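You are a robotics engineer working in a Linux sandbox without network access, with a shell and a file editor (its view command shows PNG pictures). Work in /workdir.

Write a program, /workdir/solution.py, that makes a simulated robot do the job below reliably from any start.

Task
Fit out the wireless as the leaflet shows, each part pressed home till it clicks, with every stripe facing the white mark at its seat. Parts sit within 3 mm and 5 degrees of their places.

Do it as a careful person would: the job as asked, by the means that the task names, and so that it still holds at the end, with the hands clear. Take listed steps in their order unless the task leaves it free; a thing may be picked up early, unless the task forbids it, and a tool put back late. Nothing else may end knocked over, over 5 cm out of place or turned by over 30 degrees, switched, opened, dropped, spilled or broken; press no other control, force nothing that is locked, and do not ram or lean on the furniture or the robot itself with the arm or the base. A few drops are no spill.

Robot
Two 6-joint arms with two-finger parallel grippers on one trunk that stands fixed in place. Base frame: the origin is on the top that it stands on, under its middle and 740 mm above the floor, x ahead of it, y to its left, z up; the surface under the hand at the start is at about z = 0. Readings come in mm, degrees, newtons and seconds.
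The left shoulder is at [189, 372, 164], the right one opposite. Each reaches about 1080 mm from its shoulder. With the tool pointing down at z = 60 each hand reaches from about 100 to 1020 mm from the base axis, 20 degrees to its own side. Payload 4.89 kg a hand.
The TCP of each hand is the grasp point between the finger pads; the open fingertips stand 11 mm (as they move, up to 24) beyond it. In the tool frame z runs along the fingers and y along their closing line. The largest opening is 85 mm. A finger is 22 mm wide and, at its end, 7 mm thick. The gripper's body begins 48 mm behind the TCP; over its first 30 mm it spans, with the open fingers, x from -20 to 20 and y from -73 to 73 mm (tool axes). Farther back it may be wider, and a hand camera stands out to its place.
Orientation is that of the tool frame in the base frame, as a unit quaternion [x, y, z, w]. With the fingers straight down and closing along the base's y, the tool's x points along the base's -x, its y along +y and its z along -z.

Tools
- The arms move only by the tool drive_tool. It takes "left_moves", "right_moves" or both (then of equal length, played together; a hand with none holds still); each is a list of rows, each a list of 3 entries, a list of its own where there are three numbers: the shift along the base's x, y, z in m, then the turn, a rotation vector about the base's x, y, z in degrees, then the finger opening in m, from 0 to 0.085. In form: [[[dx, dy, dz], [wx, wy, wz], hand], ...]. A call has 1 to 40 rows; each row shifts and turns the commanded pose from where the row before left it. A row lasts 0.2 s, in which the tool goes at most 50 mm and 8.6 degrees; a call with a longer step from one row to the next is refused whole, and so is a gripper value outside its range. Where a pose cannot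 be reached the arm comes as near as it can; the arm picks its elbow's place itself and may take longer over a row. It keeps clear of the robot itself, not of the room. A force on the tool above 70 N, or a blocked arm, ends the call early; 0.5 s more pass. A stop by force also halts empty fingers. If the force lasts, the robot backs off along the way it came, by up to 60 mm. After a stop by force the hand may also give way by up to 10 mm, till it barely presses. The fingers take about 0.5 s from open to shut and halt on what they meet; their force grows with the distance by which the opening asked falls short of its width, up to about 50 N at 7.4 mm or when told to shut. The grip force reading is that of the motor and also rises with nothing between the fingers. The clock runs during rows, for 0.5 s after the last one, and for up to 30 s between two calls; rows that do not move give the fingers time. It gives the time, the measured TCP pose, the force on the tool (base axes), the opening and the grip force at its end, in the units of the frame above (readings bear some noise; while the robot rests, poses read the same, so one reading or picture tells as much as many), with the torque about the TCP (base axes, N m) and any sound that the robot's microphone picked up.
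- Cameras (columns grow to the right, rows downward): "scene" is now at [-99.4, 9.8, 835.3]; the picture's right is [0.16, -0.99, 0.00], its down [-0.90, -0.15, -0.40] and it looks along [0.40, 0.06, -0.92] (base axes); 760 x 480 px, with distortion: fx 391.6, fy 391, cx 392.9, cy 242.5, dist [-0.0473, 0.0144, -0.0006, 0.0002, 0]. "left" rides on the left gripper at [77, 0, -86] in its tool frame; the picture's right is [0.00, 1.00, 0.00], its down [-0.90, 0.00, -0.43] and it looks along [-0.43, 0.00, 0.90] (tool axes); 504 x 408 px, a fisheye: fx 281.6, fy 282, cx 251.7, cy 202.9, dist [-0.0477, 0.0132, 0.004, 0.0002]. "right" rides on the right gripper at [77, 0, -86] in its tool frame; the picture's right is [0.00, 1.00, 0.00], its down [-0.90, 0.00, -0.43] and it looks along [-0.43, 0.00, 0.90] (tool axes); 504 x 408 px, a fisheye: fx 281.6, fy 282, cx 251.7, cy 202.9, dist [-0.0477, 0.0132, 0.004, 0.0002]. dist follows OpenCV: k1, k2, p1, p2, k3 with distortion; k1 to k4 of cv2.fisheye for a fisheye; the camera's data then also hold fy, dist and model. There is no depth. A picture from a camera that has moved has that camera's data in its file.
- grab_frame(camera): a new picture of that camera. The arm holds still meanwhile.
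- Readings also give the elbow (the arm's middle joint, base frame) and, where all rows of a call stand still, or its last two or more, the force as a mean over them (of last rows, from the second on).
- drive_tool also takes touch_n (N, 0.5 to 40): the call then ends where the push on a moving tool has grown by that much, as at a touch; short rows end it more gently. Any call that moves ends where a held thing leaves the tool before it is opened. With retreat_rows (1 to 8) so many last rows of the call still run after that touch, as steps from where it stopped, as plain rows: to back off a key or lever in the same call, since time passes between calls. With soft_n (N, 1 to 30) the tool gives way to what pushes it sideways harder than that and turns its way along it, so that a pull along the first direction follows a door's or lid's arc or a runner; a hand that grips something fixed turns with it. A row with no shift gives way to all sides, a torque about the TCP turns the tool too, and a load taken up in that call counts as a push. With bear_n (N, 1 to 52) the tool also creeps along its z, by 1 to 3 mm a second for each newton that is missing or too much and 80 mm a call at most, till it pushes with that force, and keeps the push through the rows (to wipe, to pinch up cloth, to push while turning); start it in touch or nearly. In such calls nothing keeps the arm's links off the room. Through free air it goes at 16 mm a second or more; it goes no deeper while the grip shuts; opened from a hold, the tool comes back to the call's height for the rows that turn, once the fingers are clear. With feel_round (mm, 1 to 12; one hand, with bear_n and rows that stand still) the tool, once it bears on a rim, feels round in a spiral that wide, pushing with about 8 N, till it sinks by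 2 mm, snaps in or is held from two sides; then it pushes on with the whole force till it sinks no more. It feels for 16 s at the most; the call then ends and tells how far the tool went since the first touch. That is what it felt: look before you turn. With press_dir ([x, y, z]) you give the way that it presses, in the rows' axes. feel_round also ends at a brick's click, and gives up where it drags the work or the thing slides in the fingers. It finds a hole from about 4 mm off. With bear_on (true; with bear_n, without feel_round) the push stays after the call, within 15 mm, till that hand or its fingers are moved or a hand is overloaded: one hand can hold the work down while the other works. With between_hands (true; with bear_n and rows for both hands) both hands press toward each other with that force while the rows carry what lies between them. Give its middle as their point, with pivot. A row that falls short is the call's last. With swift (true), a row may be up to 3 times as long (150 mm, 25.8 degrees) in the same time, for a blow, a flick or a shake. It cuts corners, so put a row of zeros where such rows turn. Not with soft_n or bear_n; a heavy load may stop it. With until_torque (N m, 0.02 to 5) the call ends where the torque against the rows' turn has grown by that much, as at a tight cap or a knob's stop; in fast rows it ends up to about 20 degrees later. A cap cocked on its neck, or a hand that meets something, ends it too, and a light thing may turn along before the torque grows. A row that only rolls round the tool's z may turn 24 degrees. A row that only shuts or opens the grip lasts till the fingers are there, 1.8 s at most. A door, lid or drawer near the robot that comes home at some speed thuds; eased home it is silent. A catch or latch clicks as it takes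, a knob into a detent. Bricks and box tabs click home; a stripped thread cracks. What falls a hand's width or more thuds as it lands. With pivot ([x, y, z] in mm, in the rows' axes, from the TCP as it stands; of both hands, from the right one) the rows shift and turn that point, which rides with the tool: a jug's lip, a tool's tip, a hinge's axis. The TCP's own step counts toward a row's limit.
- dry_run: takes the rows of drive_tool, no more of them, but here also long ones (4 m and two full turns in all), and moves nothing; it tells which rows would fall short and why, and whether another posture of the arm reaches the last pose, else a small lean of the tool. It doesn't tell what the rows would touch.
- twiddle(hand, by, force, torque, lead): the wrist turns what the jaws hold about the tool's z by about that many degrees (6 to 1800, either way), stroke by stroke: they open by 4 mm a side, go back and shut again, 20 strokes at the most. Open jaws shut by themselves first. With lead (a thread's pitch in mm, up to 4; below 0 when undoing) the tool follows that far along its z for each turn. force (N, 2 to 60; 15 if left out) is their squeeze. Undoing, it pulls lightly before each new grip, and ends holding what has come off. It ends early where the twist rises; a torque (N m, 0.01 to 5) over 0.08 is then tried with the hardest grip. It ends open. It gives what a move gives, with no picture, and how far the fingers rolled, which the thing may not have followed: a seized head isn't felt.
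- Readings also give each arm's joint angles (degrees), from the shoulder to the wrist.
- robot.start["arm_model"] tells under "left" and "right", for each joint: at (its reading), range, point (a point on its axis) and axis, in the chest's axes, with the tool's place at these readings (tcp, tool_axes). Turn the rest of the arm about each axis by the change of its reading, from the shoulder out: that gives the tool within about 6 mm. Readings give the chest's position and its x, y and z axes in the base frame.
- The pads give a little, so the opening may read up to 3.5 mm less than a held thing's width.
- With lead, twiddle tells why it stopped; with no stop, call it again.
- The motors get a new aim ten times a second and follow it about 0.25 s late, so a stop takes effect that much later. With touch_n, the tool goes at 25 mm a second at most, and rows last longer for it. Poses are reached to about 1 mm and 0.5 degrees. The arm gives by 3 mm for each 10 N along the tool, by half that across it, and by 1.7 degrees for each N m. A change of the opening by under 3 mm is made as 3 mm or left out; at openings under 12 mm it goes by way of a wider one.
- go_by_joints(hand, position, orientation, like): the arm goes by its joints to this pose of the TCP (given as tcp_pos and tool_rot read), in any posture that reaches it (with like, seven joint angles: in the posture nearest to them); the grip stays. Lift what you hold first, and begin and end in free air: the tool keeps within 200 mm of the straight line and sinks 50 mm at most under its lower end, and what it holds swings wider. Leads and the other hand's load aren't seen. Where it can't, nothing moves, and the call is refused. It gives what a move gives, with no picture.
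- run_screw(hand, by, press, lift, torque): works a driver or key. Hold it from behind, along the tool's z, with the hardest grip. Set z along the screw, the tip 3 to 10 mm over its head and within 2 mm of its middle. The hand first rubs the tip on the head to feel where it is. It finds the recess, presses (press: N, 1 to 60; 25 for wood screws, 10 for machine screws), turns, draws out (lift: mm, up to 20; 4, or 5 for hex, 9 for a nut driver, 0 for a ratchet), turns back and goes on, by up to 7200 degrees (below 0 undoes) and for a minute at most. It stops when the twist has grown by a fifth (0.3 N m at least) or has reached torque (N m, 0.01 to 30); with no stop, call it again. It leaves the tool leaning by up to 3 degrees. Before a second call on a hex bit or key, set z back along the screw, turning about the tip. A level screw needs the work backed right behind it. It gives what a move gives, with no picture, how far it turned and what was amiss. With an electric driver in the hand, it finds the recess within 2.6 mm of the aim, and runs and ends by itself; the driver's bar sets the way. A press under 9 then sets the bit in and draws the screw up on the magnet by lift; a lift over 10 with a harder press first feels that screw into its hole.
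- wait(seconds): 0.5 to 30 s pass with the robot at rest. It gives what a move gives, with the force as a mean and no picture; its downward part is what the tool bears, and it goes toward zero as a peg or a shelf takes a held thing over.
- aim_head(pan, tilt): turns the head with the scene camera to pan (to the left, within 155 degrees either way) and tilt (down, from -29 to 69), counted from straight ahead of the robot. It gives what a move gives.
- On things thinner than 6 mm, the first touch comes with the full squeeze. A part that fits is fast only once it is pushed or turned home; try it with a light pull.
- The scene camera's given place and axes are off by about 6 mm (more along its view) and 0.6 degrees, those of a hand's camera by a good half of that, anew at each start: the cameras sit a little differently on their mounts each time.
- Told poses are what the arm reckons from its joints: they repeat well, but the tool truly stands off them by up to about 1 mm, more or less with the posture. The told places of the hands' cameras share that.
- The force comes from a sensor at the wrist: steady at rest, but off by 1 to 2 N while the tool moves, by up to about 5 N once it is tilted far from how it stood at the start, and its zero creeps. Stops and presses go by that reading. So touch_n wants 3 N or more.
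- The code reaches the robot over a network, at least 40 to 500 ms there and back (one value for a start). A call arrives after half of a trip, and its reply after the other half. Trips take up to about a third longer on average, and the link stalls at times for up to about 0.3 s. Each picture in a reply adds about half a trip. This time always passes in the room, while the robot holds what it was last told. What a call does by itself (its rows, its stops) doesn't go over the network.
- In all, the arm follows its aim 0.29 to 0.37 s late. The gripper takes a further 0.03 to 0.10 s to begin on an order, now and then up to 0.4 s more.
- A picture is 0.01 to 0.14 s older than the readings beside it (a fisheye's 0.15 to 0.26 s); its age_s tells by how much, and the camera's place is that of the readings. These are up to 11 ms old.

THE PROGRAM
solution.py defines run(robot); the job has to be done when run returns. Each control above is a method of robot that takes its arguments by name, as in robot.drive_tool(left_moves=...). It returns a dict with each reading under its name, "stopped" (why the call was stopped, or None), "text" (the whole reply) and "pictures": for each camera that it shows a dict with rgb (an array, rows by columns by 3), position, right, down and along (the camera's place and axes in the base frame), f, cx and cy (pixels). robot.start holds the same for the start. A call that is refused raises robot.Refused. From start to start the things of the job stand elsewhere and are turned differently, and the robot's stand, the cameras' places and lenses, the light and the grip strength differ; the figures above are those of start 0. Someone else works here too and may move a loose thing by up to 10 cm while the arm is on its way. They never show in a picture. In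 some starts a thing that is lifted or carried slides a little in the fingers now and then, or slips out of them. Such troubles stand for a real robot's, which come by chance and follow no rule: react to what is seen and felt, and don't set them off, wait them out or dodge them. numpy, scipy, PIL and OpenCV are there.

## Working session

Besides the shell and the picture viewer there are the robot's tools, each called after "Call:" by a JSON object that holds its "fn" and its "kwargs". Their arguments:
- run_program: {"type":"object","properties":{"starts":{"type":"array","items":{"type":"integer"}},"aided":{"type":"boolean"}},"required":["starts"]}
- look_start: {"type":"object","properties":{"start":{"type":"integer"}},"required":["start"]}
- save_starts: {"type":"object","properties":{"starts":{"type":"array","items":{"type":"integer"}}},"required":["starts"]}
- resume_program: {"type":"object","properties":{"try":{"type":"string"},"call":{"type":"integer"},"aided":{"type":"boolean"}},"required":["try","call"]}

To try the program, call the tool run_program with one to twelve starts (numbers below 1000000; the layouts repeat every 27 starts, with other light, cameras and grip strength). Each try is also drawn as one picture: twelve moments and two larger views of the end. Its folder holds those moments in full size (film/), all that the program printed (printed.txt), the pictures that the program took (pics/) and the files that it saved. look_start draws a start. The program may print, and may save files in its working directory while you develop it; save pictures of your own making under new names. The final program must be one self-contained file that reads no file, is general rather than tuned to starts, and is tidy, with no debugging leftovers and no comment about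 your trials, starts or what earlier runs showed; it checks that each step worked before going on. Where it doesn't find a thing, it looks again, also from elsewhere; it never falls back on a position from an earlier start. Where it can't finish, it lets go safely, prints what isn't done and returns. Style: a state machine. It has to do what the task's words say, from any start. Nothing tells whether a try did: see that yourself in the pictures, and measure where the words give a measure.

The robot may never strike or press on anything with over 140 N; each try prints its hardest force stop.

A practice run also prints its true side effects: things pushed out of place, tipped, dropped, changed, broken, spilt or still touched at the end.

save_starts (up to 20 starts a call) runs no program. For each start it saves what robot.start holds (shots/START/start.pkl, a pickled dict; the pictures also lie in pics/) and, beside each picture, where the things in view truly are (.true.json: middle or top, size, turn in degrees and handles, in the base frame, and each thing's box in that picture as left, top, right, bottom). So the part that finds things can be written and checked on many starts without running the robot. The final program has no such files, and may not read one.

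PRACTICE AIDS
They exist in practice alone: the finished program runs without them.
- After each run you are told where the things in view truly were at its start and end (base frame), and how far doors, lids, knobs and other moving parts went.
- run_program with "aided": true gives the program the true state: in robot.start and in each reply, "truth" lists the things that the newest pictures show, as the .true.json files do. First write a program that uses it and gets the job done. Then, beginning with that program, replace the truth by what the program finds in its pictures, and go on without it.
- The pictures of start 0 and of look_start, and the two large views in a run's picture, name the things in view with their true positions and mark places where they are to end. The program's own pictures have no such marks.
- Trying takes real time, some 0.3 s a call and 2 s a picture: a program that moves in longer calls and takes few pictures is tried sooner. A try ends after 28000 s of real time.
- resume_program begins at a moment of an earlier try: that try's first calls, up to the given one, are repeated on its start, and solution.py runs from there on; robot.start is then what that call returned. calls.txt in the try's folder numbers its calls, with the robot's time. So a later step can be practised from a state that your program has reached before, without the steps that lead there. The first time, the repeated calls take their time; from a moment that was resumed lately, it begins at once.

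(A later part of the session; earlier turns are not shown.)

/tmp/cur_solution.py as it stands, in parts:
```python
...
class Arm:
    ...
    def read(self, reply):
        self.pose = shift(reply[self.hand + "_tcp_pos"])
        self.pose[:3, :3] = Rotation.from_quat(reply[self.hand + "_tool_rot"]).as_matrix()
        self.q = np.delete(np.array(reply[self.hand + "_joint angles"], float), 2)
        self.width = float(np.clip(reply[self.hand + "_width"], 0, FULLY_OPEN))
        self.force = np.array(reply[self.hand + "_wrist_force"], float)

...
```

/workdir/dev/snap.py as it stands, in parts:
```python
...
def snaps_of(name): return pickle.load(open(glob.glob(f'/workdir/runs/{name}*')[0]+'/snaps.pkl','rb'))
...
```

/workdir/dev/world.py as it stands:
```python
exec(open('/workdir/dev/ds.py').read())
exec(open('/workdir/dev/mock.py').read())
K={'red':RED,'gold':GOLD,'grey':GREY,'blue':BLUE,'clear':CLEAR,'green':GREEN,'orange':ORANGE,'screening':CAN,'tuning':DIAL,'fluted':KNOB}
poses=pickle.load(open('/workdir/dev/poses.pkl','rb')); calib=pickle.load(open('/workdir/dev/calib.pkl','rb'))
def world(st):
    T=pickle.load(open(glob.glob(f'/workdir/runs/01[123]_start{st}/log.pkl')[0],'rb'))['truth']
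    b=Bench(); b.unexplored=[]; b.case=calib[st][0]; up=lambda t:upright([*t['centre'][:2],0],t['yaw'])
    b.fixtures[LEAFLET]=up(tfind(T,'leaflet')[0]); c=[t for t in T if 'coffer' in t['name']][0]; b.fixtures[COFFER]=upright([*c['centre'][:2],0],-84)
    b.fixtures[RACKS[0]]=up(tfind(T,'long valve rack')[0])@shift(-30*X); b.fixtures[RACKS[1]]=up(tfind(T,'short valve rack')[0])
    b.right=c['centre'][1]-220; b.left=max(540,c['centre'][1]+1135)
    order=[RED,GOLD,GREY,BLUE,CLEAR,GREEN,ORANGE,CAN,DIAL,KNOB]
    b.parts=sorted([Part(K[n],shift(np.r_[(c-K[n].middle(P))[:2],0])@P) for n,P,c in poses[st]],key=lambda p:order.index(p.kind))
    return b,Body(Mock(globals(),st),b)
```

```bash
cd /workdir && cat src/j_grips.py src/i_bench.py
```

```text
# ---------------------------------------------------------------- choosing grips and places

APPROACH = 70.0  # the straight way along the fingers to a grip
RELEASE = 8.0  # how much the fingers open to let a seated part go
ALL_ROUND = spins(range(0, 360, 6))


@dataclass
class Grip:
    """A way to hold a part: the tool's pose in the part's frame, and the hand's opening on the way there."""
    tool: np.ndarray
    width: float
    opening: float
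    cost: float = 0.0


def cross_grip(kind, height, side, flip=False, pitch=0.0, depth=10.0):
    """The fingers come from this side of the part and reach past its axis by depth."""
    width = kind.width_at(height - 10, height + 10)
    tips = frame(Z * height, -heading(side), Z if flip else -Z) @ turn(Y * pitch) @ shift(Z * depth)
    tool = tips @ shift(-Z * fingertip(width))
    return Grip(tool, width, width + 22, 4 * flip + 0.25 * abs(pitch) + 1.6 * (10 - depth))


def top_grip(kind, roll, pitch=0.0):
    """The fingers come from the part's top; a pitch turns the hand about the middle of what they hold."""
    width = kind.width_at(kind.hold - 22, kind.hold + 12)
    tool = frame(Z * (kind.hold - 16), -Z, heading(roll)) @ turn(Y * pitch) @ shift(-Z * (16 + 0.15 * abs(pitch)))
    return Grip(tool, width, width + 20, 0.8 * abs(pitch))


def foot_height(kind):
    """Where a part is best held crosswise."""
    return 23.0 if kind.plugs else 17.0


@lru_cache(3)
def pick_grips(kind, top_free, balanced=False):
    """The grips for a part that rests on the bench; with top_free, those that leave its top to the other hand.

    They favour its foot; without top_free, or if balanced, its middle.
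    """
    if kind.lies:
        best, grips = foot_height(kind) if top_free and not balanced else kind.length / 2, []
        heights = np.arange(foot_height(kind) - 6, kind.hold - 36, 6) if top_free else np.arange(15, kind.hold - 4, 8)
        sides, pitches = (0, -12, 12, -24, 24), (0, -15, 15, -30, 30, -45, 45)
        for height, side, *rest in itertools.product(heights, sides, (False, True), pitches, (10, 5)):
            grips.append(cross_grip(kind, height, side, *rest))
            grips[-1].cost += 0.4 * abs(side) + (0.6 if top_free else 0.15) * abs(height - best)
    else:
        grips = [top_grip(kind, roll, pitch) for roll in range(0, 360, 10) for pitch in (0, -12, 12, -24, 24, -36, 36)]
    return with_openings(grips)


def with_openings(grips):
    """Each of the grips, with the hand opened wide and, for tight places, less so."""
    spares = [(22, 0, 0), (12, 0, 4), (12, -3, 6), (12, 3, 6), (6, 0, 10)]  # opening beyond the width, offset, cost
    return [Grip(grip.tool @ shift(Y * aside), grip.width, grip.width + spare, grip.cost + cost)
            for grip in grips for spare, aside, cost in spares]


def landings(kind, held):
    """Poses at the origin in which a held part can be set down, the best first; if need be it touches with an edge."""
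    for slope in (0, -12, 12, -24, 24, -36, 36) if kind.lies else (0, -15, -30, -42, kind.side_lean - 90):
        poses = kind.resting(0, 0, 0, slope) @ ALL_ROUND
        yield poses[np.argmin((poses @ inverse(held))[:, 2, 2])]


def turning_grips(part):
    """The grips across a toppled part that lean so far that the hand can set it down turned toward its usual rest."""
    kind, grips = part.kind, []
    heights = [SKIRT / 2] if kind is DIAL else kind.length / 2 + np.array([0, -4, 4])
    for height, *rest in itertools.product(heights, (False, True), range(-75, 76, 15), (10, 5, 2)):
        grip = cross_grip(kind, height, 0, *rest)
        for landing in landings(kind, inverse(grip.tool)):
            tool, left = landing @ grip.tool, kind.askew(landing)
            lowest = bounds(place_balls(tool, hand_balls(grip.width)))[0][0, 2]
            if left < kind.askew(part.pose) - 40 and lowest > 1.5 and angle_between(tool[:3, 2], -Z) < 50:
                grips += [replace(grip, tool=spin @ grip.tool, cost=grip.cost + left) for spin in ALL_ROUND[::3]]
                break
    return with_openings(grips)


def plan_pick(arms, bench, part, grips, useful=None, least_gap=2.0, favoured=None):
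    """The arm and the grip that take a resting part best, or None; useful(arm, grip) may rule some out."""
    tools = part.pose @ np.array([grip.tool for grip in grips])
    solids = bench.solids(but=[part])
    floor, others, own = solids[:1], solids[1:], part.kind.solids(part.pose)
    options = [(arm, arm.reach(tools, APPROACH)) for arm in arms]
    costs = [grip.cost - 4 * (grip is favoured) for grip in grips]
    costs = np.concatenate([arm.travel_cost(q) / 100 + costs for arm, q in options])
    order = np.argsort(costs)[:np.isfinite(costs).sum()]
    best_cost, best = np.inf, None
    for begin in range(0, len(order), 200):
        batch = order[begin:begin + 200]
        if costs[batch[0]] > best_cost:
            break
        chosen = batch % len(grips)
        opened = np.array([hand_balls(grips[i].opening) for i in chosen])
        shut = np.array([hand_balls(grips[i].width) for i in chosen])
        for balls in (opened, shut):
            balls[..., :3] = balls[..., :3] @ tools[chosen, :3, :3].transpose(0, 2, 1) + tools[chosen, None, :3, 3]
        gap = np.minimum(solid_gap(opened, others, 12.0), solid_gap(opened, own, 12.0) + 4)
        good = (gap > least_gap) & (solid_gap(shut, floor) > 1.5)
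        total = np.where(good, costs[batch] + 0.5 * np.maximum(9 - gap, 0) ** 2, np.inf)
        for k in np.argsort(total):
            if total[k] >= best_cost:
                break
            (arm, _), grip = options[batch[k] // len(grips)], grips[chosen[k]]
            way = arm.reach(tools[chosen[k]] @ np.array([shift(-Z * back) for back in (0, 12, 30, APPROACH)]))
            free = arm.fits(way, solids, min(least_gap, 1.0), hand_balls(grip.opening)).all()
            if free and (not useful or useful(arm, grip)):
                best_cost, best = total[k], (arm, grip)
    return best


def seat_costs(arm, bench, tools, width, hover):
    """The cost of each of the tool poses over a seat; infinite where the arm can't come down to it from the hover."""
    solids, hand = bench.solids(), hand_balls(width + RELEASE)
    q = [arm.reach(shift(Z * height) @ tools) for height in (0, hover / 3, hover)]
    good = np.abs(q[0] - q[2]).max(1) < 60
    for postures in q:
        good[good] = ~np.isnan(postures[good, 0])
        if good.any():
            good[good] = arm.fits(postures[good], solids, 2.0, hand)
    costs = np.full(len(tools), np.inf)
    if good.any():
        gap = solid_gap(place_balls(tools[good], hand), solids, 15.0)
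        costs[good] = arm.travel_cost(q[2][good]) + 60 * (15 - gap)
    return costs


def meeting_poses(bench, upper):
    """Poses in mid-air for a part whose top leans toward the upper arm, and what speaks against each."""
    places = np.array(list(itertools.product((230, 310, 390), range(-300, 301, 100), (120, 180, 250))), float)
    places = places[solid_gap(np.insert(places, 3, 0, 1)[:, None], bench.solids(), 99.0) > 65]
    axes = np.concatenate([-leaning(lean, upper.side * np.array([50, 70, 90, 115, 140])) for lean in (30, 45, 60)])
    turns = (np.array([frame(0 * Z, axis) for axis in axes])[:, None] @ spins(range(0, 360, 20))).reshape(-1, 4, 4)
    poses = np.tile(turns, (len(places), 1, 1))
    poses[:, :3, 3] = np.repeat(places, len(turns), 0)
    over_case = case_solids(bench.case)[0].distance(poses[:, :3, 3] * [1, 1, 0]) < 50
    return poses, 2 * poses[:, 2, 3] + 500 * over_case + 5 * np.abs(angle_between(poses[:, :3, 2], Z) - 45)


def plan_pass(giver, bench, held, grips, upper):
    """Ways to pass a part on: its pose in mid-air and the taker's grip, the best first."""
    taker, solids = giver.other, bench.solids()
    giving = place_balls(inverse(held), np.concatenate([hand_balls(giver.width), hand_balls(giver.width + 22)]))
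    backs = np.array([shift(-Z * back) for back in (0, 20, 45)])
    gaps = [ball_gap(place_balls(grip.tool @ backs, hand_balls(grip.opening)), giving).min() for grip in grips]
    grips = [(grip, 30 * grip.cost + 60 * max(12 - gap, 0)) for grip, gap in zip(grips, gaps) if gap > 3]
    if not grips:
        return
    poses, costs = meeting_poses(bench, upper)
    tools = poses @ inverse(held)
    q = giver.reach(tools, APPROACH)
    keep = ~np.isnan(q[:, 0]) & (tools[:, 2, 2] < -0.4)
    poses, q, costs = poses[keep], q[keep], costs[keep] + giver.travel_cost(q[keep])
    taking = np.concatenate([taker.reach(poses @ grip.tool, APPROACH) for grip, _ in grips])
    total = np.concatenate([costs + cost for _, cost in grips]) + taker.travel_cost(taking)
    total[np.concatenate([poses @ grip.tool for grip, _ in grips])[:, 2, 2] > -0.4] = np.inf
    hand, apart = hand_balls(grips[0][0].opening), ARMS_GAP + max(giver.caution, taker.caution)

    def test(batch):
        gives, takes = q[batch % len(q)], taking[batch]
        good = giver.fits(gives, solids, TRANSIT_GAP) & taker.fits(takes, solids, TRANSIT_GAP, hand)
        if good.any():
            a, b = giver.balls(gives[good]), taker.balls(takes[good], hand)
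            backed = [arm.reach(tool_poses(arm.hand, at[good]) @ shift(-Z * APPROACH))
                      for arm, at in ((giver, gives), (taker, takes))]
            good[good] = ((np.minimum(ball_gap(a[:, :ALL_LINKS], b), ball_gap(a, b[:, :ALL_LINKS])) > apart)
                          & giver.fits(backed[0], solids, 15) & taker.fits(backed[1], solids, 15, hand))
        return good

    for i in in_order(total, test, 4000):
        yield poses[i % len(q)], grips[i // len(q)][0]


def plan_resting(arm, bench, kind, held):
    """Poses on free wood where the arm can lay a part down, the best first."""
    places = grid(np.arange(200, 481, 35), np.arange(-450, 451, 35), 20).reshape(-1, 3)
    solids = bench.solids()
    room = solid_gap(np.insert(places, 3, 0, 1)[:, None], solids[1:] + TRUNK, 110.0)
    places = places[np.argsort(0.05 * np.abs(places[:, 1]) - room)[:12]]
    places = np.array([upright([x, y, 0], yaw) for x, y, _ in places for yaw in range(0, 360, 30)])
    hand = hand_balls(arm.width + 16)
    for landing in landings(kind, held):
        poses = places @ landing
        tools = poses @ inverse(held)
        q = arm.reach(tools, APPROACH)
        gaps = solid_gap(place_balls(tools, np.concatenate([hand, arm.load])), solids[1:], 50.0)
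        q[gaps < 10] = np.nan
        for i in in_order(arm.travel_cost(q) - 40 * gaps, lambda batch: arm.fits(q[batch], solids, 1.0, hand)):
            yield poses[i]


# ---------------------------------------------------------------- the bench

WHOLE_BENCH, WITHIN_REACH = (-45, 790, -900, 900), (-45, 700, -900, 900)
WORLD = np.eye(4)
RACK_TOP = 22.0


def rack(count):
    """A rack with so many holes; its frame stands at one of the middle ones."""
    holes = (np.arange(count) - 1) * 60.0
    inside, rims, spare = (np.concatenate([ring(radius, 6, (x, 0)) for x in xs]) for radius, xs in
                           ((6, holes), (15, holes), (4, [holes[0] - 60, holes[-1] + 60])))
    top = border(count * 30 - 8, 20) + [holes.mean(), 0]
    pattern = [(inside, DARK, 1.0), (rims, DARK, -0.8), (spare, DARK, -0.2), (top, "rack", 0.2), (top, WOODEN, 0.1)]
    return Fixture(pattern, RACK_TOP, np.arange(0, 180, 4.0),
                   lambda pose: [box(pose, [holes.mean(), 0, RACK_TOP / 2], [count * 60 - 5, 50, RACK_TOP])])


def leaflet_solids(pose):
    board = pose @ shift([0, -96, 0]) @ turn(X * -27)
    return [box(board, [0, 48, 150], [424, 100, 300]), box(pose, [0, 0, 0], [424, 196, 12])]


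@dataclass(eq=False)
class Fixture:
    """A thing on the bench that is to be left alone."""
    pattern: list
    height: float  # at which it is mapped
    yaws: np.ndarray
    solids: callable


LEAFLET = Fixture([(patch((-200, 200), (-90, -50), 13), PALE + " black", 0.3),
                   (patch((-205, 205), (-93, -93), 10), PALE, 0.5), (patch((-205, 205), (-108, -102), 6), PALE, -0.5),
                   (np.concatenate([patch((x, x), (-92, -72)) for x in (-204, 204)]), PALE, 0.3),
                   (np.concatenate([patch((x, x), (-92, -72)) for x in (-222, 222)]), WOODEN, 0.3)],
                  2.0, np.arange(-130, -49, 4.0), leaflet_solids)
COFFER = Fixture([(patch((-62, 62), (-37, 37), 12), "red brown", 1.0), (border(80, 55), "red", -0.6)],
                 55.0, np.arange(0, 180, 10.0), lambda pose: [box(pose, [0, 0, 35], [160, 110, 70])])
RACKS = [rack(4), rack(3)]
FIXTURES = [[LEAFLET], [COFFER], RACKS]


def case_solids(pose):
    return ([box(pose, [0, 0, PLATE / 2], [318, 188, PLATE])]
            + [cylinder(pose @ shift([x, y, 0]), PLATE, SOCKET_TOP, 19) for x, y in SOCKETS]
            + [cylinder(pose @ shift([x, y, 0]), PLATE, 66, 5) for x, y in SHAFTS])


@dataclass(eq=False)
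class Part:
    kind: Kind
    pose: np.ndarray = None  # where it was last seen to rest; None while it is held or lost
    seat: np.ndarray = None  # its pose in the case's frame, once it is seated
    mouth_known: bool = False  # whether the foot of a can's pose is surely its open end

    @property
    def middle(self):
        return self.kind.middle(self.pose)

    @property
    def mouth_unknown(self):
        return self.kind is CAN and not self.mouth_known

    @property
    def toppled(self):
        return self.pose is not None and self.kind.askew(self.pose) > 40

    @property
    def astray(self):
        """Whether it has toppled, or rests on some other thing."""
        if self.pose is None:
            return False
        usual = self.kind.resting(*self.kind.place_of(self.pose))
        return self.kind.askew(self.pose) > 15 or self.middle[2] > self.kind.middle(usual)[2] + 5

    def distance(self, point):
        return 150.0 if self.pose is None else np.linalg.norm(self.middle - point)

    def seen_at(self, pose):
        self.mouth_known &= self.distance(self.kind.middle(pose)) < 25
        turned = self.mouth_known and pose[:3, 2] @ self.pose[:3, 2] < 0
        self.pose = self.kind.end_for_end(pose) if turned else pose

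    def shows_in(self, view):
        """Whether the view shows it where it was last seen."""
        return fit_and_score(self.kind, [(view, WORLD)], self.pose, (2, 2, 2, 3, 3))[0] > FAINTLY


class Bench:
    """What is known of the bench and the things on it."""

    def __init__(self):
        self.right, self.left, self.back = -540.0, 540.0, 680.0
        self.unexplored = [box(WORLD, [670, 0, 135], [400, 3000, 270]), box(WORLD, [0, 0, 0], [3000, 3000, 140])]
        self.case, self.fixtures, self.parts, self.beyond = None, {}, [], []

    def make_room_for(self, balls):
        """Widens the room so that it holds these balls, which are known to stand free."""
        low, high = bounds(balls)
        self.right, self.left = min(self.right, low[1] - 16), max(self.left, high[1] + 16)
        self.back = max(self.back, high[0] + 16)

    def tall_things(self):
        """The boxes that may hide a part."""
        case = [] if self.case is None else case_solids(self.case)[:1]
        return case + [thing.solids(pose)[0] for thing, pose in self.fixtures.items() if thing not in RACKS]

    def things(self, but=()):
        solids = [] if self.case is None else case_solids(self.case)
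        for thing, pose in self.fixtures.items():
            solids += thing.solids(pose)
        for part in self.parts:
            pose = part.pose if part.seat is None else self.case @ part.seat
            if pose is not None and part not in but:
                solids += part.kind.solids(pose)
        return solids

    def walls(self):
        size = [4000, 4000, 4000]
        return [box(WORLD, centre, size) for centre in ([0, 0, -2000], [0, self.right - 2000, 0],
                                                        [0, self.left + 2000, 0], [self.back + 2000, 0, 0])]

    def solids(self, but=()):
        return self.walls() + self.unexplored + self.things(but)

    def find_edges(self, chart):
        """Widens the room to the sides as far as the chart shows the wooden top."""
        front = (chart.cells[0, :, 0] > 150) & (chart.cells[0, :, 0] < 520)
        seen = chart.seen[:, front].sum(1)
        wooden = chart.layer("wood rack")[:, front].sum(1) / np.maximum(seen, 1)
        gain = np.cumsum(np.where(seen > 10, wooden - 0.45, -0.2))
        ys = chart.cells[:, 0, 1]
        right, left = ys[np.argmin(np.where(ys < 0, gain, np.inf))], ys[np.argmax(np.where(ys > 0, gain, -np.inf))]
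        self.right, self.left = min(self.right, right + 10), max(self.left, left - 10)
        self.beyond = [box(WORLD, [0, y, 0], [4000, 2000, 1000]) for y in (right - 985, left + 985)]

    def find_fixtures(self, views, things):
        """Finds the things in their order; the racks, which look alike, in the order that fits both best."""
        self.fixtures = {}
        for alike in things:
            chart = Map(views, alike[0].height, WHOLE_BENCH, 4, self.tall_things())
            if alike == [LEAFLET]:
                self.find_edges(chart)
            else:
                chart.erase(self.things() + self.beyond, 1.0)
            tries = [list(locate(copy.deepcopy(chart), order)) for order in itertools.permutations(alike)]
            for _, thing, pose in max(tries, key=lambda found: sum(each[0] for each in found)):
                self.fixtures[thing] = pose

    def find_parts(self, views, area, wanted, blank=()):
        """Sets the poses of those of the wanted parts that the views show, the plainest first, and returns them."""
        wanted, found = [part for part in wanted if not part.astray], []
        chart = Map(views, 18.0, area, 2.5, self.tall_things())
        chart.erase(self.things(but=wanted) + TRUNK + self.beyond + list(blank), 1.0)

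        def look_for(kind):
            hints = [part.pose for part in wanted if part.kind is kind and part.pose is not None]
            return search(kind, chart, views, hints)

        best = {kind: look_for(kind) for kind in {part.kind for part in wanted}}
        while wanted:
            kind = max(best, key=lambda kind: best[kind][0] * (1.0 if kind.lies else 0.6))
            score, pose = best.pop(kind)
            middle = kind.middle(pose)
            part = min((part for part in wanted if part.kind is kind), key=lambda part: part.distance(middle))
            wanted.remove(part)
            if score > (0.7 if part.distance(middle) < 25 or part.pose is None else 0.95):
                part.seen_at(pose)
                found.append(part)
                chart.erase([cylinder(pose, 0, kind.length, kind.radius)], 3.0)
            for other in {part.kind for part in wanted}:
                if other is kind or np.linalg.norm(other.middle(best[other][1]) - middle) < 75:
                    best[other] = look_for(other)
        return found

    def loose_parts(self):
        return [part for part in self.parts if part.seat is None]

    def find_parts_near(self, view, point, reach=150.0, blank=()):
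        wanted = [part for part in self.loose_parts() if part.distance(point) <= reach]
        wanted = [part for part in wanted if part.pose is None or part.distance(point) < 5 or view.shows(part.middle)]
        strays = [part for part in wanted if part.astray and part.shows_in(view)]
        return strays + self.find_parts([view], area_round(point, reach), wanted, blank)


def area_round(point, reach):
    return point[0] - reach, min(point[0] + reach, WITHIN_REACH[1]), point[1] - reach, point[1] + reach


def locate(chart, things):
    """The score, the thing and its pose for each of the things that the chart shows; each is then erased from it."""
    for thing in things:
        score, (x, y, yaw) = chart.best(thing.pattern, 8 if thing in RACKS else 12, thing.yaws)
        if score > 0.5:
            pose = upright([x, y, 0], yaw)
            chart.erase(thing.solids(pose), 1.0)
            yield score, thing, pose


def search(kind, chart, views, hints):
    """The best score for this kind of part, by its colours and its outline, and the pose that has it.

    The hints are poses at which such a part was seen before.
    """
    def judge(guess, trust, colour_score=None):
        near = best_views(views, transform(guess, [0 * Z, Z * kind.length]), 2)
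        pose, share = fit_resting(kind, near, guess)
        if colour_score is None:
            colour_score = chart.scores(kind.pattern, np.array([kind.place_of(pose)]))[0]
        score = colour_score + trust * share * (colour_score > 0.15)
        if kind in (GREY, CLEAR) and shows_anode(near[0], pose) != (kind is CLEAR):
            score -= 0.5
        if kind is KNOB:
            score -= 1 - share  # a rack's hole has its colour, but not its outline
        if kind is DIAL:
            pose, contrast = dial_turned(near[0], pose)
            score += min(contrast, 0.4) - 0.15
        return score, pose

    yaws = np.arange(0, 360, 12.0) if kind.lies or kind.striped else np.array([0, 15.0])
    fits, tried = [judge(hint, 0.8) for hint in hints], []
    while len(tried) < 3:
        score, place = chart.best(kind.pattern, 7, yaws, but=tried)
        fits.append(judge(kind.resting(*place), 0.5, score) if score > 0.3 else (score, kind.resting(*place)))
        tried.append(place)
        if score + 0.4 < max(fit[0] for fit in fits) or score < 0.45:
            break
    return max(fits, key=lambda fit: fit[0])


def best_views(views, points, count):
    """The views that show the points best: from near by and from above."""
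    def flaw(view):
        sight = view.eye - points.mean(0)
        return np.linalg.norm(sight) + 4 * angle_between(sight, Z) + 1000 * np.mean(~view.shows(points))

    return sorted(views, key=flaw)[:count]
```

```bash
cd /workdir && cat src/l_hands.py; cat dev/snap.py; cat dev/harness.py
```

```text
# ---------------------------------------------------------------- holding a part

PADS = 14.0  # how far beyond the TCP the pads hold a part
SHOWN_ROLLS = np.array([-120.0, 0.0, 120.0])
SIDE_ANGLES = np.arange(-80.0, 81.0)


@dataclass
class Hold:
    """A part in a hand, with its pose in the tool's frame."""
    arm: Arm
    kind: Kind
    pose: np.ndarray
    width: float
    from_top: bool
    stripe_known: bool = False
    just_found: bool = False  # whether it has been looked at from all round since it last gave trouble

    @property
    def place(self):
        return self.arm.pose @ self.pose

    def swung(self):
        """The poses that the part may have taken by swinging between the pads and sliding in them."""
        held_at = transform(inverse(self.pose), Z * PADS)[2]
        turns = np.array([turn(Y * angle) for angle in range(-90, 91, 10)]) @ shift(-self.pose[:3, 3]) @ self.pose
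        return np.concatenate([shift(Z * depth) @ turns @ shift(-Z * (held_at + slide))
                               for depth in (PADS, PADS + 8) for slide in (-16, -8, 0, 8, 16)])

    def put(self, pose):
        self.pose, self.arm.load = pose, self.kind.balls(pose)

    def refit(self, views, slack, shifts=()):
        """Corrects the pose by views of the held part, trying it shifted too. Returns how plainly they show it."""
        guesses = [self.pose] + [self.pose @ shift(by) for by in shifts]
        score, pose = best_fit(self.kind, [(view, self.arm.pose) for view in views], guesses, slack)
        print('  refit', round(score, 2))  # DEV
        if score > FAINTLY:
            self.put(pose)
        return score


def take(body, arm, kind, grip, from_top):
    """Shuts the hand on a part. Returns the hold, or None if the fingers don't stand at its width."""
    body.set_opening(arm, 0)
    if abs(arm.width - grip.width + 1) > 4:
        return None
    pose = inverse(grip.tool)
    pose[1, 3] = 0
    arm.load = kind.balls(pose)
    return Hold(arm, kind, pose, arm.width, from_top)


def let_go(body, arm, spare):
    arm.load = NO_BALLS
    body.set_opening(arm, arm.width + spare)


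def pass_on(body, hold, grips, to_top):
    """Passes the part to the other hand, which takes it with one of the grips. Returns the new hold."""
    giver, taker, kind = hold.arm, hold.arm.other, hold.kind
    for place, grip in itertools.islice(plan_pass(giver, body.bench, hold.pose, grips, taker if to_top else giver), 5):
        try:
            body.set_opening(taker, grip.opening)
            body.travel(giver, place @ inverse(hold.pose))
            body.travel(taker, place @ grip.tool @ shift(-Z * APPROACH), rest=3, keep_other=True)
            break
        except NoWay:
            continue
    else:
        raise NoWay("the hands can't meet")
    trusted, hold.just_found = hold.just_found, False
    if hold.refit([body.look(giver), body.look(taker)], (3, 3, 4, 4, 4)) < PLAINLY and not trusted:
        raise Shifted(f"the {kind.name} is not plainly seen in the hand")
    goal = hold.place @ grip.tool
    body.glide(taker, goal @ shift(-Z * 50), rest=0)
    if body.feel(taker, goal, 7):
        body.glide(taker, goal @ shift(-Z * APPROACH))
        raise Shifted("the hands touched")
    body.settle(taker, goal)
    new = take(body, taker, kind, grip, to_top)
    if new is None:
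        body.set_opening(taker, grip.opening)
        body.glide(taker, goal @ shift(-Z * APPROACH))
        raise Shifted(f"the other hand did not get the {kind.name}")
    new.stripe_known = hold.stripe_known
    let_go(body, giver, 22)
    return new


def side_sights(bench, place):
    """Lines of sight across a pose's z to its origin, with a cost for those that have no plain wood behind it."""
    target = place[:3, 3]
    sights = np.concatenate([leaning(lean, range(0, 360, 24)) for lean in (12, 28, 44, 60)])
    across = np.abs(angle_between(sights, place[:3, 2]) - 90)
    sights, across = sights[across < 28], across[across < 28]
    behind = np.stack([target + sights * ((z - target[2]) / sights[:, 2:]) for z in (0, 50)], 1)
    clutter = solid_gap(np.insert(behind, 3, 0, 2), bench.solids()[1:] + TRUNK, 50.0)
    return sights, 12 * across + 8 * (50 - np.maximum(clutter, 0))


def present(body, arm, beyond, distances):
    """Brings a hand to where it can be rolled all round, and the other camera to look at the point so far beyond it.

    Returns the rolls at which to look, the nearest first.
    """
    bench, solids = body.bench, body.bench.solids()
    tools, costs = meeting_poses(bench, arm)
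    tools = np.concatenate([[arm.pose], tools[::6] @ frame(Z * (beyond + 35), -Z)])
    q, costs, rolls = arm.reach(tools), np.append(-1000.0, costs[::6]), np.arange(-150, 151, 30)

    def rolled(posture):
        return np.column_stack([np.tile(posture[:5], (len(rolls), 1)), rolls])

    def test(batch):
        return np.array([arm.fits(rolled(q[i]), solids, 15).all() for i in batch])

    for i in itertools.islice(in_order(costs + arm.travel_cost(q), test, 200), 6):
        hand, turns = hand_balls(arm.width), tool_poses(arm.hand, rolled(q[i]))
        outer = np.concatenate([hand[-12:], hand[:-12:5]])
        swept = np.concatenate([arm.balls(q[i:i + 1], hand)[0], *place_balls(turns, outer)])
        held = np.concatenate(place_balls(turns, arm.load))
        target = tools[i] @ shift(Z * beyond)
        sights, extras = side_sights(bench, target)
        if not len(sights):
            continue
        goals = first(4, body.viewpoints([arm.other], target[:3, 3], distances, sights, extras, swept, held))
        try:
            if goals and i > 0:
                body.travel(arm, tools[i])
            body.travel_to_any(goals, keep_other=True)
            return SHOWN_ROLLS[::-1] if arm.roll > 0 else SHOWN_ROLLS
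        except NoWay:
            continue
    raise NoWay("the other camera can't get a look at the part")


def find_in_hand(body, hold):
    """Finds the pose of a part that may have swung between the pads, by views from all round."""
    arm, kind, guesses, sightings = hold.arm, hold.kind, hold.swung(), []
    balls = kind.balls(hold.pose)
    arm.load = np.array([[0, 0, PADS, np.max(np.linalg.norm(balls[:, :3] - Z * PADS, axis=1) + balls[:, 3])]])
    try:
        for roll in present(body, arm, PADS + 20, [220, 260]):
            body.roll(arm, roll)
            sightings.append((body.look(arm.other), arm.pose))
        score, pose = best_fit(kind, sightings, [hold.pose, *guesses], (4, 4, 6, 6, 6))
        print('  found', round(score, 2), round(angle_between(pose[:3, 2], hold.pose[:3, 2])))  # DEV
        if score < FAINTLY:
            raise Trouble(f"the {kind.name} is not seen in the hand")
        hold.pose, hold.just_found = pose, True
    finally:
        arm.load = kind.balls(hold.pose) if len(arm.load) else NO_BALLS


@dataclass
class Sighting:
    """A held part as one view shows it: its pose and the eye in the tool's frame, and the shades round its base."""
    pose: np.ndarray
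    eye: np.ndarray
    facing: float
    shades: np.ndarray


def sight_held(body, hold, roll):
    body.roll(hold.arm, roll)
    view, tool = body.look(hold.arm.other), hold.arm.pose
    guesses = [hold.pose @ shift(Z * along) for along in (0, -4, 4)]
    score, pose = best_fit(hold.kind, [(view, tool)], guesses, (3, 3, 3, 3, 3))
    print('  sight', round(score, 2))  # DEV
    if score < FAINTLY:
        raise Shifted(f"the {hold.kind.name} is not where it should be in the hand")
    facing = bearing(transform(inverse(tool @ pose), view.eye))
    shades = shade_round(view, tool @ pose, facing + SIDE_ANGLES)
    return Sighting(pose, transform(inverse(tool), view.eye), facing, shades)


def agreed_pose(kind, sightings):
    """The pose that sightings from all round agree on.

    Each tells only where the axis lies across its line of sight, and all share an error of the other arm.
    """
    ends = []
    for height in (0.0, kind.hold):
        points = np.array([transform(each.pose, Z * height) for each in sightings])
        across = unit(np.cross(Z, np.array([each.eye for each in sightings]) - points))[:, :2]
        rows, seen = np.column_stack([across, np.ones(len(points))]), np.sum(across * points[:, :2], 1)
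        ends.append(np.array([*np.linalg.lstsq(rows, seen, rcond=None)[0][:2], np.median(points[:, 2])]))
    return frame(ends[0], ends[1] - ends[0], sightings[0].pose[:3, 0])


def measure(body, hold):
    """Finds how a part sits in the grip on its top, and where its stripe is, while the hand rolls it round."""
    arm, kind = hold.arm, hold.kind
    rolls = present(body, arm, kind.hold - foot_height(kind) - 12, [150, 180])
    sightings = [sight_held(body, hold, roll) for roll in rolls]
    hold.pose = agreed_pose(kind, sightings)
    if kind.striped:
        gloss = np.median([each.shades for each in sightings], 0)
        stripes = [stripe_in(each.shades - gloss) for each in sightings]
        best = int(np.argmax([contrast for _, contrast in stripes]))
        dull = 60 + np.argmin(np.convolve(gloss, np.ones(25), "same")[60:101] + 0.02 * np.abs(np.arange(-20, 21)))
        roll = np.clip(wrap(rolls[best] + stripes[best][0] - dull), -168, 168)
        sightings.append(sight_held(body, hold, roll))
        expected = stripes[best][0] - wrap(roll - rolls[best])
        begin = int(np.clip(expected - 28, 0, len(SIDE_ANGLES) - 57))
        index, contrast = stripe_in(sightings[-1].shades[begin:begin + 57])
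        index += begin
        print('stripes', np.round(stripes, 2).tolist(), 'expected', round(expected, 1), 'seen', round(index, 1), round(contrast, 2))  # DEV
        if contrast < 0.3 or abs(index - expected) > 12:
            raise Trouble(f"the {kind.name}'s stripe was not made out")
        pose = agreed_pose(kind, sightings)
        stripe = sightings[-1].pose[:3, :3] @ heading(sightings[-1].facing + SIDE_ANGLES[0] + index)
        hold.pose, hold.stripe_known = frame(pose[:3, 3], pose[:3, 2], np.cross(pose[:3, 2], stripe)), True
    arm.load = kind.balls(hold.pose)
"""snapshot tools: bench_of(snap)"""
__name__='x'
exec(open('/workdir/dev/rl.py').read())
def snaps_of(name): return pickle.load(open(glob.glob(f'/workdir/runs/{name}*')[0]+'/snaps.pkl','rb'))
def bench_of(s):
    b=Bench(); b.unexplored=[]; b.case=s['case']; b.right,b.left,b.back=s['room']
    b.fixtures={t:p for t,p in zip((LEAFLET,COFFER,*RACKS),s['fixtures']) if p is not None}
    b.parts=[Part(KN[n],p,seat,m) for n,p,seat,m in s['parts']]
    return b

# ================= development harness (not part of the final program)
import pickle, time, resource, os
_look = Body.look
LOG, SNAPS = [], []
TRUTH = {}
def _state(): return getattr(Job, 'now', '')
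def look(self, arm):
    reply = self.robot.grab_frame(camera=arm.hand); picture = reply["pictures"][arm.hand]
    balls = np.concatenate([each.balls(tool=hand_balls(each.width))[0] for each in self.arms])
    job = Job.me; hold = job.hold
    LOG.append(dict(hand=arm.hand, state=_state(), step=job.step and job.step.kind.name, picture={k: v for k, v in picture.items() if k != 'rgb'}, balls=balls.astype(np.float32),
                    tools={a.hand: a.pose.copy() for a in self.arms}, correction=arm.camera.correction.copy(), truth=reply.get('truth'), case=job.bench.case,
                    hold=hold and (hold.arm.hand, hold.kind.name, hold.pose.copy()), part=job.part and job.part.pose))
    Job.truth = reply.get('truth') or []
    view = View(arm.camera, picture, balls); view.n = len(LOG) - 1
    return view
Body.look = look
_rows = Body.run_rows
def run_rows(self, arm, steps, rest=2, **o):
    real = self.robot.drive_tool
    def drive(**k):
        r = real(**k); Job.t = r['time']
        if r.get('heard') and 'snap' not in str(r['heard']): print('   HEARD', r['heard'], r['time'])
        if r['stopped'] and not {'touch_n', 'bear_n', 'until_torque'} & set(k): print('   STOP', r['stopped'][:160], r['time'])
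        if 'short' in r['text']:
            print('   SHORT', [l for l in r['text'].splitlines() if 'short' in l][0][:300], np.round(r['left_joint angles']), np.round(r['right_joint angles']), r['left_tcp_pos'], r['right_tcp_pos'])
        if 'feel_round' in k or 'until_torque' in k: print('   TEXT', r['stopped'], [l for l in r['text'].splitlines() if not l.startswith(('left_', 'right_', 'chest', 'head', 'time'))])
        return r
    class R: drive_tool = staticmethod(drive)
    keep, self.robot = self.robot, R
    try: return _rows(self, arm, steps, rest, **o)
    finally: self.robot = keep
Body.run_rows = run_rows
def _wrap(name):
    f = getattr(Job, name)
    def g(self):
        Job.now = name
        if name == 'next_step' or VERBOSE: print(f'[{getattr(Job, "t", 0):.0f}s cpu{time.process_time():.0f} #{len(LOG)}] {name}', (self.to_do[0].kind.name if self.to_do else '') if name == 'next_step' else '')
        if name == 'recover':
            b = self.bench
            SNAPS.append(dict(n=len(LOG), case=b.case, room=(b.right, b.left, b.back), fixtures=[b.fixtures.get(t) for t in (LEAFLET, COFFER, *RACKS)],
                              parts=[(p.kind.name, p.pose, p.seat, p.mouth_known) for p in b.parts], part=self.part and b.parts.index(self.part), why=str(self.trouble),
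                              arms=[(a.pose, a.q, a.width, a.opening, a.load, list(a.shunned), a.caution, a.stop) for a in self.body.arms],
                              hold=self.hold and (self.hold.arm.hand, self.hold.pose, self.hold.width, self.hold.from_top)))
        out = f(self)
        if name == 'inspect' or (name == 'come_over_seat' and VERBOSE):
            ts = [t for t in Job.truth if self.step.kind.name.split()[0] in t['name'] and 'tilt' in t and 'rack' not in t['name']]
            cs = [t for t in Job.truth if 'case' in t['name']]
            if ts and cs and name == 'inspect':
                C = upright([*cs[0]['centre'][:2], 0], cs[0]['yaw']); t = min(ts, key=lambda t: np.linalg.norm(transform(inverse(C), t['centre'])[:2] - self.step.foot[:2]))
                print('   TRUTH', np.round(transform(inverse(C), t['centre']) - self.step.foot - Z * self.step.kind.length / 2, 1), 'yaw', wrap(t['yaw'] - cs[0]['yaw']), 'tilt', t['tilt'])
        return out
    g.__name__ = name
    setattr(Job, name, g)
VERBOSE = True
for _n in ('start survey plan_ahead next_step search approach grasp find_in_hand pass_to_top pass_back measure lay_down come_over_seat lower feel_round align centre_key turn_dial press tamp inspect recover finish').split(): _wrap(_n)
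def run(robot):
    import sys, builtins
    np.set_printoptions(suppress=True, linewidth=200)
    out = open('trace.txt', 'w', buffering=1); real = builtins.print
    def pr(*a, **k):
        real(*a, **k, file=out)
        if str(a[0]).startswith('Not done'): real(str(a[0])[:110])
    globals()['print'] = pr
    Job.me = job = Job(robot)
    ST = int(os.getcwd().split('start')[-1]) if 'start' in os.getcwd() else -1; print('cwd', os.getcwd())
    if os.path.exists('/workdir/dev/force.py'): exec(open('/workdir/dev/force.py').read(), globals() | locals())
    elif ONLY: job.to_do = [STEPS[i] for i in ONLY]
    try: job.run()
    finally:
        pickle.dump(LOG, open('log.pkl', 'wb')); pickle.dump(SNAPS, open('snaps.pkl', 'wb'))
        real('end', getattr(Job, 't', 0), 'cpu', round(time.process_time()), 'MB', resource.getrusage(0).ru_maxrss // 1024)
```

```bash
cd /workdir && cat > /tmp/s61.py <<'E'
exec(open('/workdir/dev/snap.py').read())
np.set_printoptions(suppress=True, linewidth=200, precision=1)
S=snaps_of('026_start61')
for s in S:
    print(s['n'], s['why'], s['room'], [ (np.round(a[1]), len(a[5]), a[6], a[7]) for a in s['arms']])
s=[s for s in S if 'no free way' in s['why']][0]
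print([ (n, None if p is None else np.round(p[:3,3])) for n,p,seat,m in s['parts']])
print(s['arms'][1][5])
print([None if f is None else np.round(f[:3,3]) for f in s['fixtures']])
E
python3 /tmp/s61.py; sed -n 1,60p dev/mocktest.py; cat dev/mock.py | head -60; grep -n "dial" -A12 runs/026_start61*/trace.txt | sed -n 1,60p
```

```text
54 the other camera can't get a look at the part (np.float64(-851.6139435739507), 540.0, 680.0) [(array([ 40., -10.,  70.,  60.,  90., -92.]), 0, 0.0, np.float64(-120.0)), (array([ 67.,  25.,  90., 118.,  88., -37.]), 0, 0.0, np.float64(-34.0))]
56 the grey valve is not plainly seen in the hand (np.float64(-851.6139435739507), 540.0, 680.0) [(array([ -3.,   7., 102.,  75.,  59., -92.]), 0, 0.0, np.float64(-120.0)), (array([ 62.,  30., 113., 180., 138.,  13.]), 0, 0.0, np.float64(-34.0))]
59 the hands can't meet (np.float64(-851.6139435739507), 540.0, 680.0) [(array([  20.,    6.,   90.,   80.,   84., -160.]), 0, 0.0, np.float64(-120.0)), (array([  62.,   30.,  113.,  178.,  137., -120.]), 0, 0.0, np.float64(-34.0))]
85 the clear valve is not plainly seen in the hand (np.float64(-851.6139435739507), 540.0, 680.0) [(array([  26.,   23.,   85.,   95.,   47., -158.]), 0, 0.0, np.float64(-120.0)), (array([ -18.,   -3.,  134.,   94.,   40., -103.]), 0, 0.0, np.float64(-34.0))]
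142 no free way for the right arm (np.float64(-851.6139435739507), 540.0, 680.0) [(array([  31.,   15.,   98.,   88.,   60., -141.]), 0, 0.0, np.float64(-120.0)), (array([ 20.,  20.,  50.,  70.,  90., -33.]), 1, 0.0, np.float64(-34.0))]
142 no free way for the right arm (np.float64(-851.6139435739507), 540.0, 680.0) [(array([  31.,   15.,   98.,   88.,   60., -141.]), 0, 0.0, np.float64(-120.0)), (array([ 20.,  20.,  50.,  70.,  90., -33.]), 2, 0.0, np.float64(-34.0))]
142 no free way for the right arm (np.float64(-851.6139435739507), 540.0, 680.0) [(array([  31.,   15.,   98.,   88.,   60., -141.]), 0, 0.0, np.float64(-120.0)), (array([ 20.,  20.,  50.,  70.,  90., -33.]), 3, 0.0, np.float64(-34.0))]
142 no free way for the right arm (np.float64(-851.6139435739507), 540.0, 680.0) [(array([  31.,   15.,   98.,   88.,   60., -141.]), 0, 0.0, np.float64(-120.0)), (array([ 20.,  20.,  50.,  70.,  90., -33.]), 4, 0.0, np.float64(-34.0))]
142 no free way for the right arm (np.float64(-851.6139435739507), 540.0, 680.0) [(array([  31.,   15.,   98.,   88.,   60., -141.]), 0, 0.0, np.float64(-120.0)), (array([ 20.,  20.,  50.,  70.,  90., -33.]), 5, 0.0, np.float64(-34.0))]
142 no grip on the dial (np.float64(-851.6139435739507), 540.0, 680.0) [(array([  31.,   15.,   98.,   88.,   60., -141.]), 0, 0.0, np.float64(-120.0)), (array([ 20.,  20.,  50.,  70.,  90., -33.]), 5, 0.0, np.float64(-34.0))]
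157 no grip on the dial (np.float64(-851.6139435739507), 540.0, 680.0) [(array([ -7., -31., 109.,  78.,  90.,  22.]), 0, 0.0, np.float64(-120.0)), (array([ 38., -14., 107.,  86.,  98., -45.]), 5, 0.0, np.float64(-34.0))]
157 no place to go to can be reached (np.float64(-851.6139435739507), 540.0, 680.0) [(array([ -7., -31., 109.,  78.,  90.,  22.]), 0, 0.0, np.float64(-120.0)), (array([ 38., -14., 107.,  86.,  98., -45.]), 11, 0.0, np.float64(-34.0))]
169 no grip on the dial (np.float64(-851.6139435739507), 540.0, 680.0) [(array([  65.,    8.,   91.,  108.,   98., -140.]), 0, 0.0, np.float64(-120.0)), (array([ -30.,  -17.,  101.,   84.,   90., -105.]), 11, 0.0, np.float64(-34.0))]
186 no grip on the dial (np.float64(-851.6139435739507), 540.0, 680.0) [(array([ 20.,  20.,  30.,  50.,  90., 131.]), 0, 0.0, np.float64(-120.0)), (array([-31.,  11., 117.,  96., 113., -90.]), 11, 0.0, np.float64(-34.0))]
196 no grip on the dial (np.float64(-851.6139435739507), 540.0, 680.0) [(array([ 40.,  20.,  70.,  90.,  90., 106.]), 0, 0.0, np.float64(-120.0)), (array([-31.,  12., 115.,  95., 113., -89.]), 11, 0.0, np.float64(-34.0))]
[('red valve', None), ('gold valve', None), ('grey valve', None), ('blue valve', None), ('clear valve', None), ('green coil', None), ('orange coil', None), ('can', None), ('can', None), ('dial', array([ 297., -611.,   -0.])), ('knob', array([ 189., -570.,   -0.])), ('knob', array([430., 180.,  -0.]))]
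[array([-75.7, -18.2, 141.9, 115.1,  81.6,  44.2])]
[array([ 628., -166.,    0.]), array([ 648., -626.,    0.]), array([268., 119.,   0.]), array([ 268., -465.,    0.])]
import sys
_a=sys.argv[1:]; sys.argv=sys.argv[:1]
exec(open('/workdir/dev/world.py').read())
import collections
rng=np.random.default_rng(int(_a[1]) if len(_a)>1 else 0)
Bench.find_parts_near=lambda self,view,point,*a,**k:[p for p in self.loose_parts() if p.pose is not None]
Hold.refit=lambda self,*a:rng.choice([1,0.5],p=[.9,.1])
best_fit=lambda k,s,g,*a:(1,g[0])
Job.centre_key=lambda self:None
Lookout.case_stayed=lambda *a:True
class V: pass
Body.look=lambda self,arm:(setattr(self.robot,'t',self.robot.t+1),V())[1]
mouth_darkness=lambda *a:rng.choice([0,1.])
_take=take
def take(body,arm,kind,grip,from_top):
    body.robot.hold[arm.hand]=grip.width-.4; return _take(body,arm,kind,grip,from_top)
def measure(body,hold):
    for r in present(body,hold.arm,hold.kind.hold-foot_height(hold.kind)-12,[150,180]): body.roll(hold.arm,r); body.look(hold.arm)
    if hold.kind.striped:
        body.roll(hold.arm,rng.uniform(-165,165))
        if not hold.stripe_known: hold.pose=hold.pose@turn(Z*rng.uniform(0,360)); hold.stripe_known=True
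dial_turned=lambda views,pose:(pose,1)
fit_outline=lambda k,s,p,*a,**kw:(p,1)
shade_round=lambda v,p,a:np.zeros(len(a))
def lower(self): self.body.feel(self.hold.arm,self.over_seat(0),5); self.body.heard='snap'; self.free_force=np.zeros(3); return self.press
Job.lower=lower
import os
if os.environ.get('DBG'):
    _r=Body.route
    def route(self,arm,goal,mind):
        w=_r(self,arm,goal,mind)
        if w is None:
            b=arm.balls(np.array([arm.q,goal])); S=self.bench.solids(); bb=arm.balls(joint_line(arm.q,goal,80)); __builtins__.print(np.round(arm.spare_room(bb,S)),np.round(solid_gap(bb[:,41:],S)),np.round(solid_gap(bb[:,3:41],S)),self.bench.right)
            __builtins__.print('noroute',arm.hand,mind,np.round(arm.q),np.round(goal),np.round(tool_poses(arm.hand,goal)[0,:3,3]),np.round(arm.spare_room(b,S)),np.round(solid_gap(b[:,41:],S)),np.round(ball_gap(b,arm.other.balls())),np.round(arm.other.q))
        return w
    Body.route=route
    _t=Body.travel
    def travel(self,arm,goal,*a,**k):
        try: return _t(self,arm,goal,*a,**k)
        except NoWay:
            q=joint_angles(arm.hand,goal); __builtins__.print('noway',arm.hand,np.round(q),np.round(ball_gap(arm.balls(q),arm.other.balls())),np.round(arm.other.q)); raise
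    Body.travel=travel
cpu=collections.Counter(); cnt=collections.Counter(); sim=collections.Counter()
_p=print
for st in eval(_a[0]):
    b,body=world(st); job=Job(body.robot); job.bench,job.body=b,body; job.lookout=Lookout(body,b); msgs=[]
    for a in body.arms: b.make_room_for(a.balls()[0]); body.glide(a,shift(Z*(370-a.pose[2,3]))@a.pose)
    state=job.plan_ahead; t0=time.process_time(); print=lambda *a:None
    while state:
        n=state.__name__; t=time.process_time(); s=body.robot.t
        if n in('pass_back','lay_down'): msgs.append(f'{job.step.kind.name}:{n}')
        if n=='search': msgs.append('SEARCH'); job.part.pose=keep; job.troubles+=3; state=job.approach; continue
        if job.part is not None and job.part.pose is not None: keep=job.part.pose
        try: state=state()
        except Trouble as e:
            msgs.append(f'{job.step.kind.name}:{n}:{e}'); job.troubles+=1
            job.stuck,job.trouble=state,e
            if isinstance(e,Lost): job.lose_part()
            state=job.finish if job.troubles>15 else job.recover
        cpu[n]+=time.process_time()-t; cnt[n]+=1; sim[n]+=body.robot.t-s
"""kinematic stand-in for the robot (no pictures)"""
import pickle,json,numpy as np
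from scipy.spatial.transform import Rotation as Rot
class Mock:
    class Refused(Exception): pass
    def __init__(s,S,start,truth=None):
        s.S=S; s.start=pickle.load(open(f'/workdir/shots/{start}/start.pkl','rb')); s.r=dict(s.start); s.t=0; s.truth=truth or json.load(open(f'/workdir/shots/{start}/pics/000_scene.true.json'))['things']
        s.pose={}; s.mount={}; s.calls=0; s.hold={}
        for h in('left','right'):
            P=np.eye(4); P[:3,3]=s.start[h+'_tcp_pos']; P[:3,:3]=Rot.from_quat(s.start[h+'_tool_rot']).as_matrix(); s.pose[h]=P
            s.mount[h]=np.linalg.inv(P)@S['picture_pose'](s.start['pictures'][h])
    def drive_tool(s,left_moves=None,right_moves=None,**k):
        s.r=dict(s.r); s.r['stopped']=None; s.calls+=1
        for h,rows in(('left',left_moves),('right',right_moves)):
            if not rows: continue
            assert len(rows)<=40
            P=s.pose[h]
            for d,w,o in rows:
                assert np.linalg.norm(d)<=.05 and (np.linalg.norm(w)<=8.6 or np.linalg.norm(w)<=24 and np.linalg.norm(d)<1e-6),(d,w)
                P=P.copy(); P[:3,3]+=np.array(d)*1000; P[:3,:3]=Rot.from_rotvec(w,degrees=True).as_matrix()@P[:3,:3]; s.t+=.2
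            s.t+=.8; s.pose[h]=P; q=s.S['joint_angles'](h,P)[0]; assert not np.isnan(q[0]),P
            s.r[h+'_tcp_pos']=P[:3,3]; s.r[h+'_tool_rot']=Rot.from_matrix(P[:3,:3]).as_quat(); s.r[h+'_joint angles']=np.insert(q,2,0); s.r[h+'_width']=o*1000 if o>0 else s.hold[h]
        s.r['time']=s.t
        return s.r
    def grab_frame(s,camera):
        C=s.pose[camera]@s.mount[camera]; p=dict(s.start['pictures'][camera]); p.update(position=C[:3,3],right=C[:3,0],down=C[:3,1],along=C[:3,2]); s.t+=1
        return dict(pictures={camera:p},truth=s.truth)
318:[1282s cpu58 #142] next_step dial
319-[1282s cpu58 #142] approach 
320-approach: no free way for the right arm
321-[1285s cpu61 #142] recover 
322-[1289s cpu61 #142] approach 
323-approach: no free way for the right arm
324-[1289s cpu65 #142] recover 
325-[1294s cpu65 #142] approach 
326-approach: no free way for the right arm
327-[1298s cpu72 #142] recover 
328-[1304s cpu72 #142] approach 
329-approach: no free way for the right arm
330-[1317s cpu86 #142] recover 
--
335:approach: no grip on the dial
336-[1336s cpu117 #142] recover 
337-[1356s cpu117 #142] approach 
338-[1356s cpu117 #142] search 
339-[1361s cpu117 #143] approach 
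340-[1361s cpu117 #143] search 
341-[1408s cpu122 #157] approach 
342:approach: no grip on the dial
343-[1408s cpu134 #157] recover 
344-[1426s cpu134 #157] approach 
345-[1426s cpu134 #157] search 
346-search: no place to go to can be reached
347-[1426s cpu136 #157] recover 
348-[1428s cpu136 #157] approach 
349-[1428s cpu136 #157] search 
350-[1470s cpu140 #169] approach 
351:approach: no grip on the dial
352-[1470s cpu156 #169] recover 
353-[1491s cpu156 #169] approach 
354-[1491s cpu156 #169] search 
355-[1496s cpu156 #170] approach 
356-[1496s cpu156 #170] search 
357-fallen [ 296. -612.   11.] 0.57 -> [ 295. -612.   11.] 0.63 4
358-[1588s cpu174 #186] approach 
359:approach: no grip on the dial
360-[1588s cpu191 #186] recover 
361-[1610s cpu191 #186] approach 
362-[1610s cpu191 #186] search 
363-fallen [ 296. -612.   12.] 0.69 -> [ 295. -612.   12.] 0.62 1
364-fallen [ 306. -612.   10.] 0.57 -> [ 295. -612.   12.] 0.57 4
365-[1688s cpu201 #196] approach 
366:approach: no grip on the dial
367-[1688s cpu217 #196] recover 
368-[1707s cpu217 #196] next_step knob
369-[1707s cpu217 #196] approach 
370-[1718s cpu217 #197] grasp 
371-  refit 0.85
372-[1728s cpu218 #198] come_over_seat 
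373-[1732s cpu218 #199] lower 
374-touch at 0.9 [ 2.3 -1.2  5.4] 
375-[1743s cpu218 #200] align 
376-[1743s cpu218 #200] press 
377-  push -0.2 [ 0.5  0.4 14.4] 
378-  push -1.4 [-0.4  1.6 21.5] snap
--
399:Not done: dial at its shaft
```

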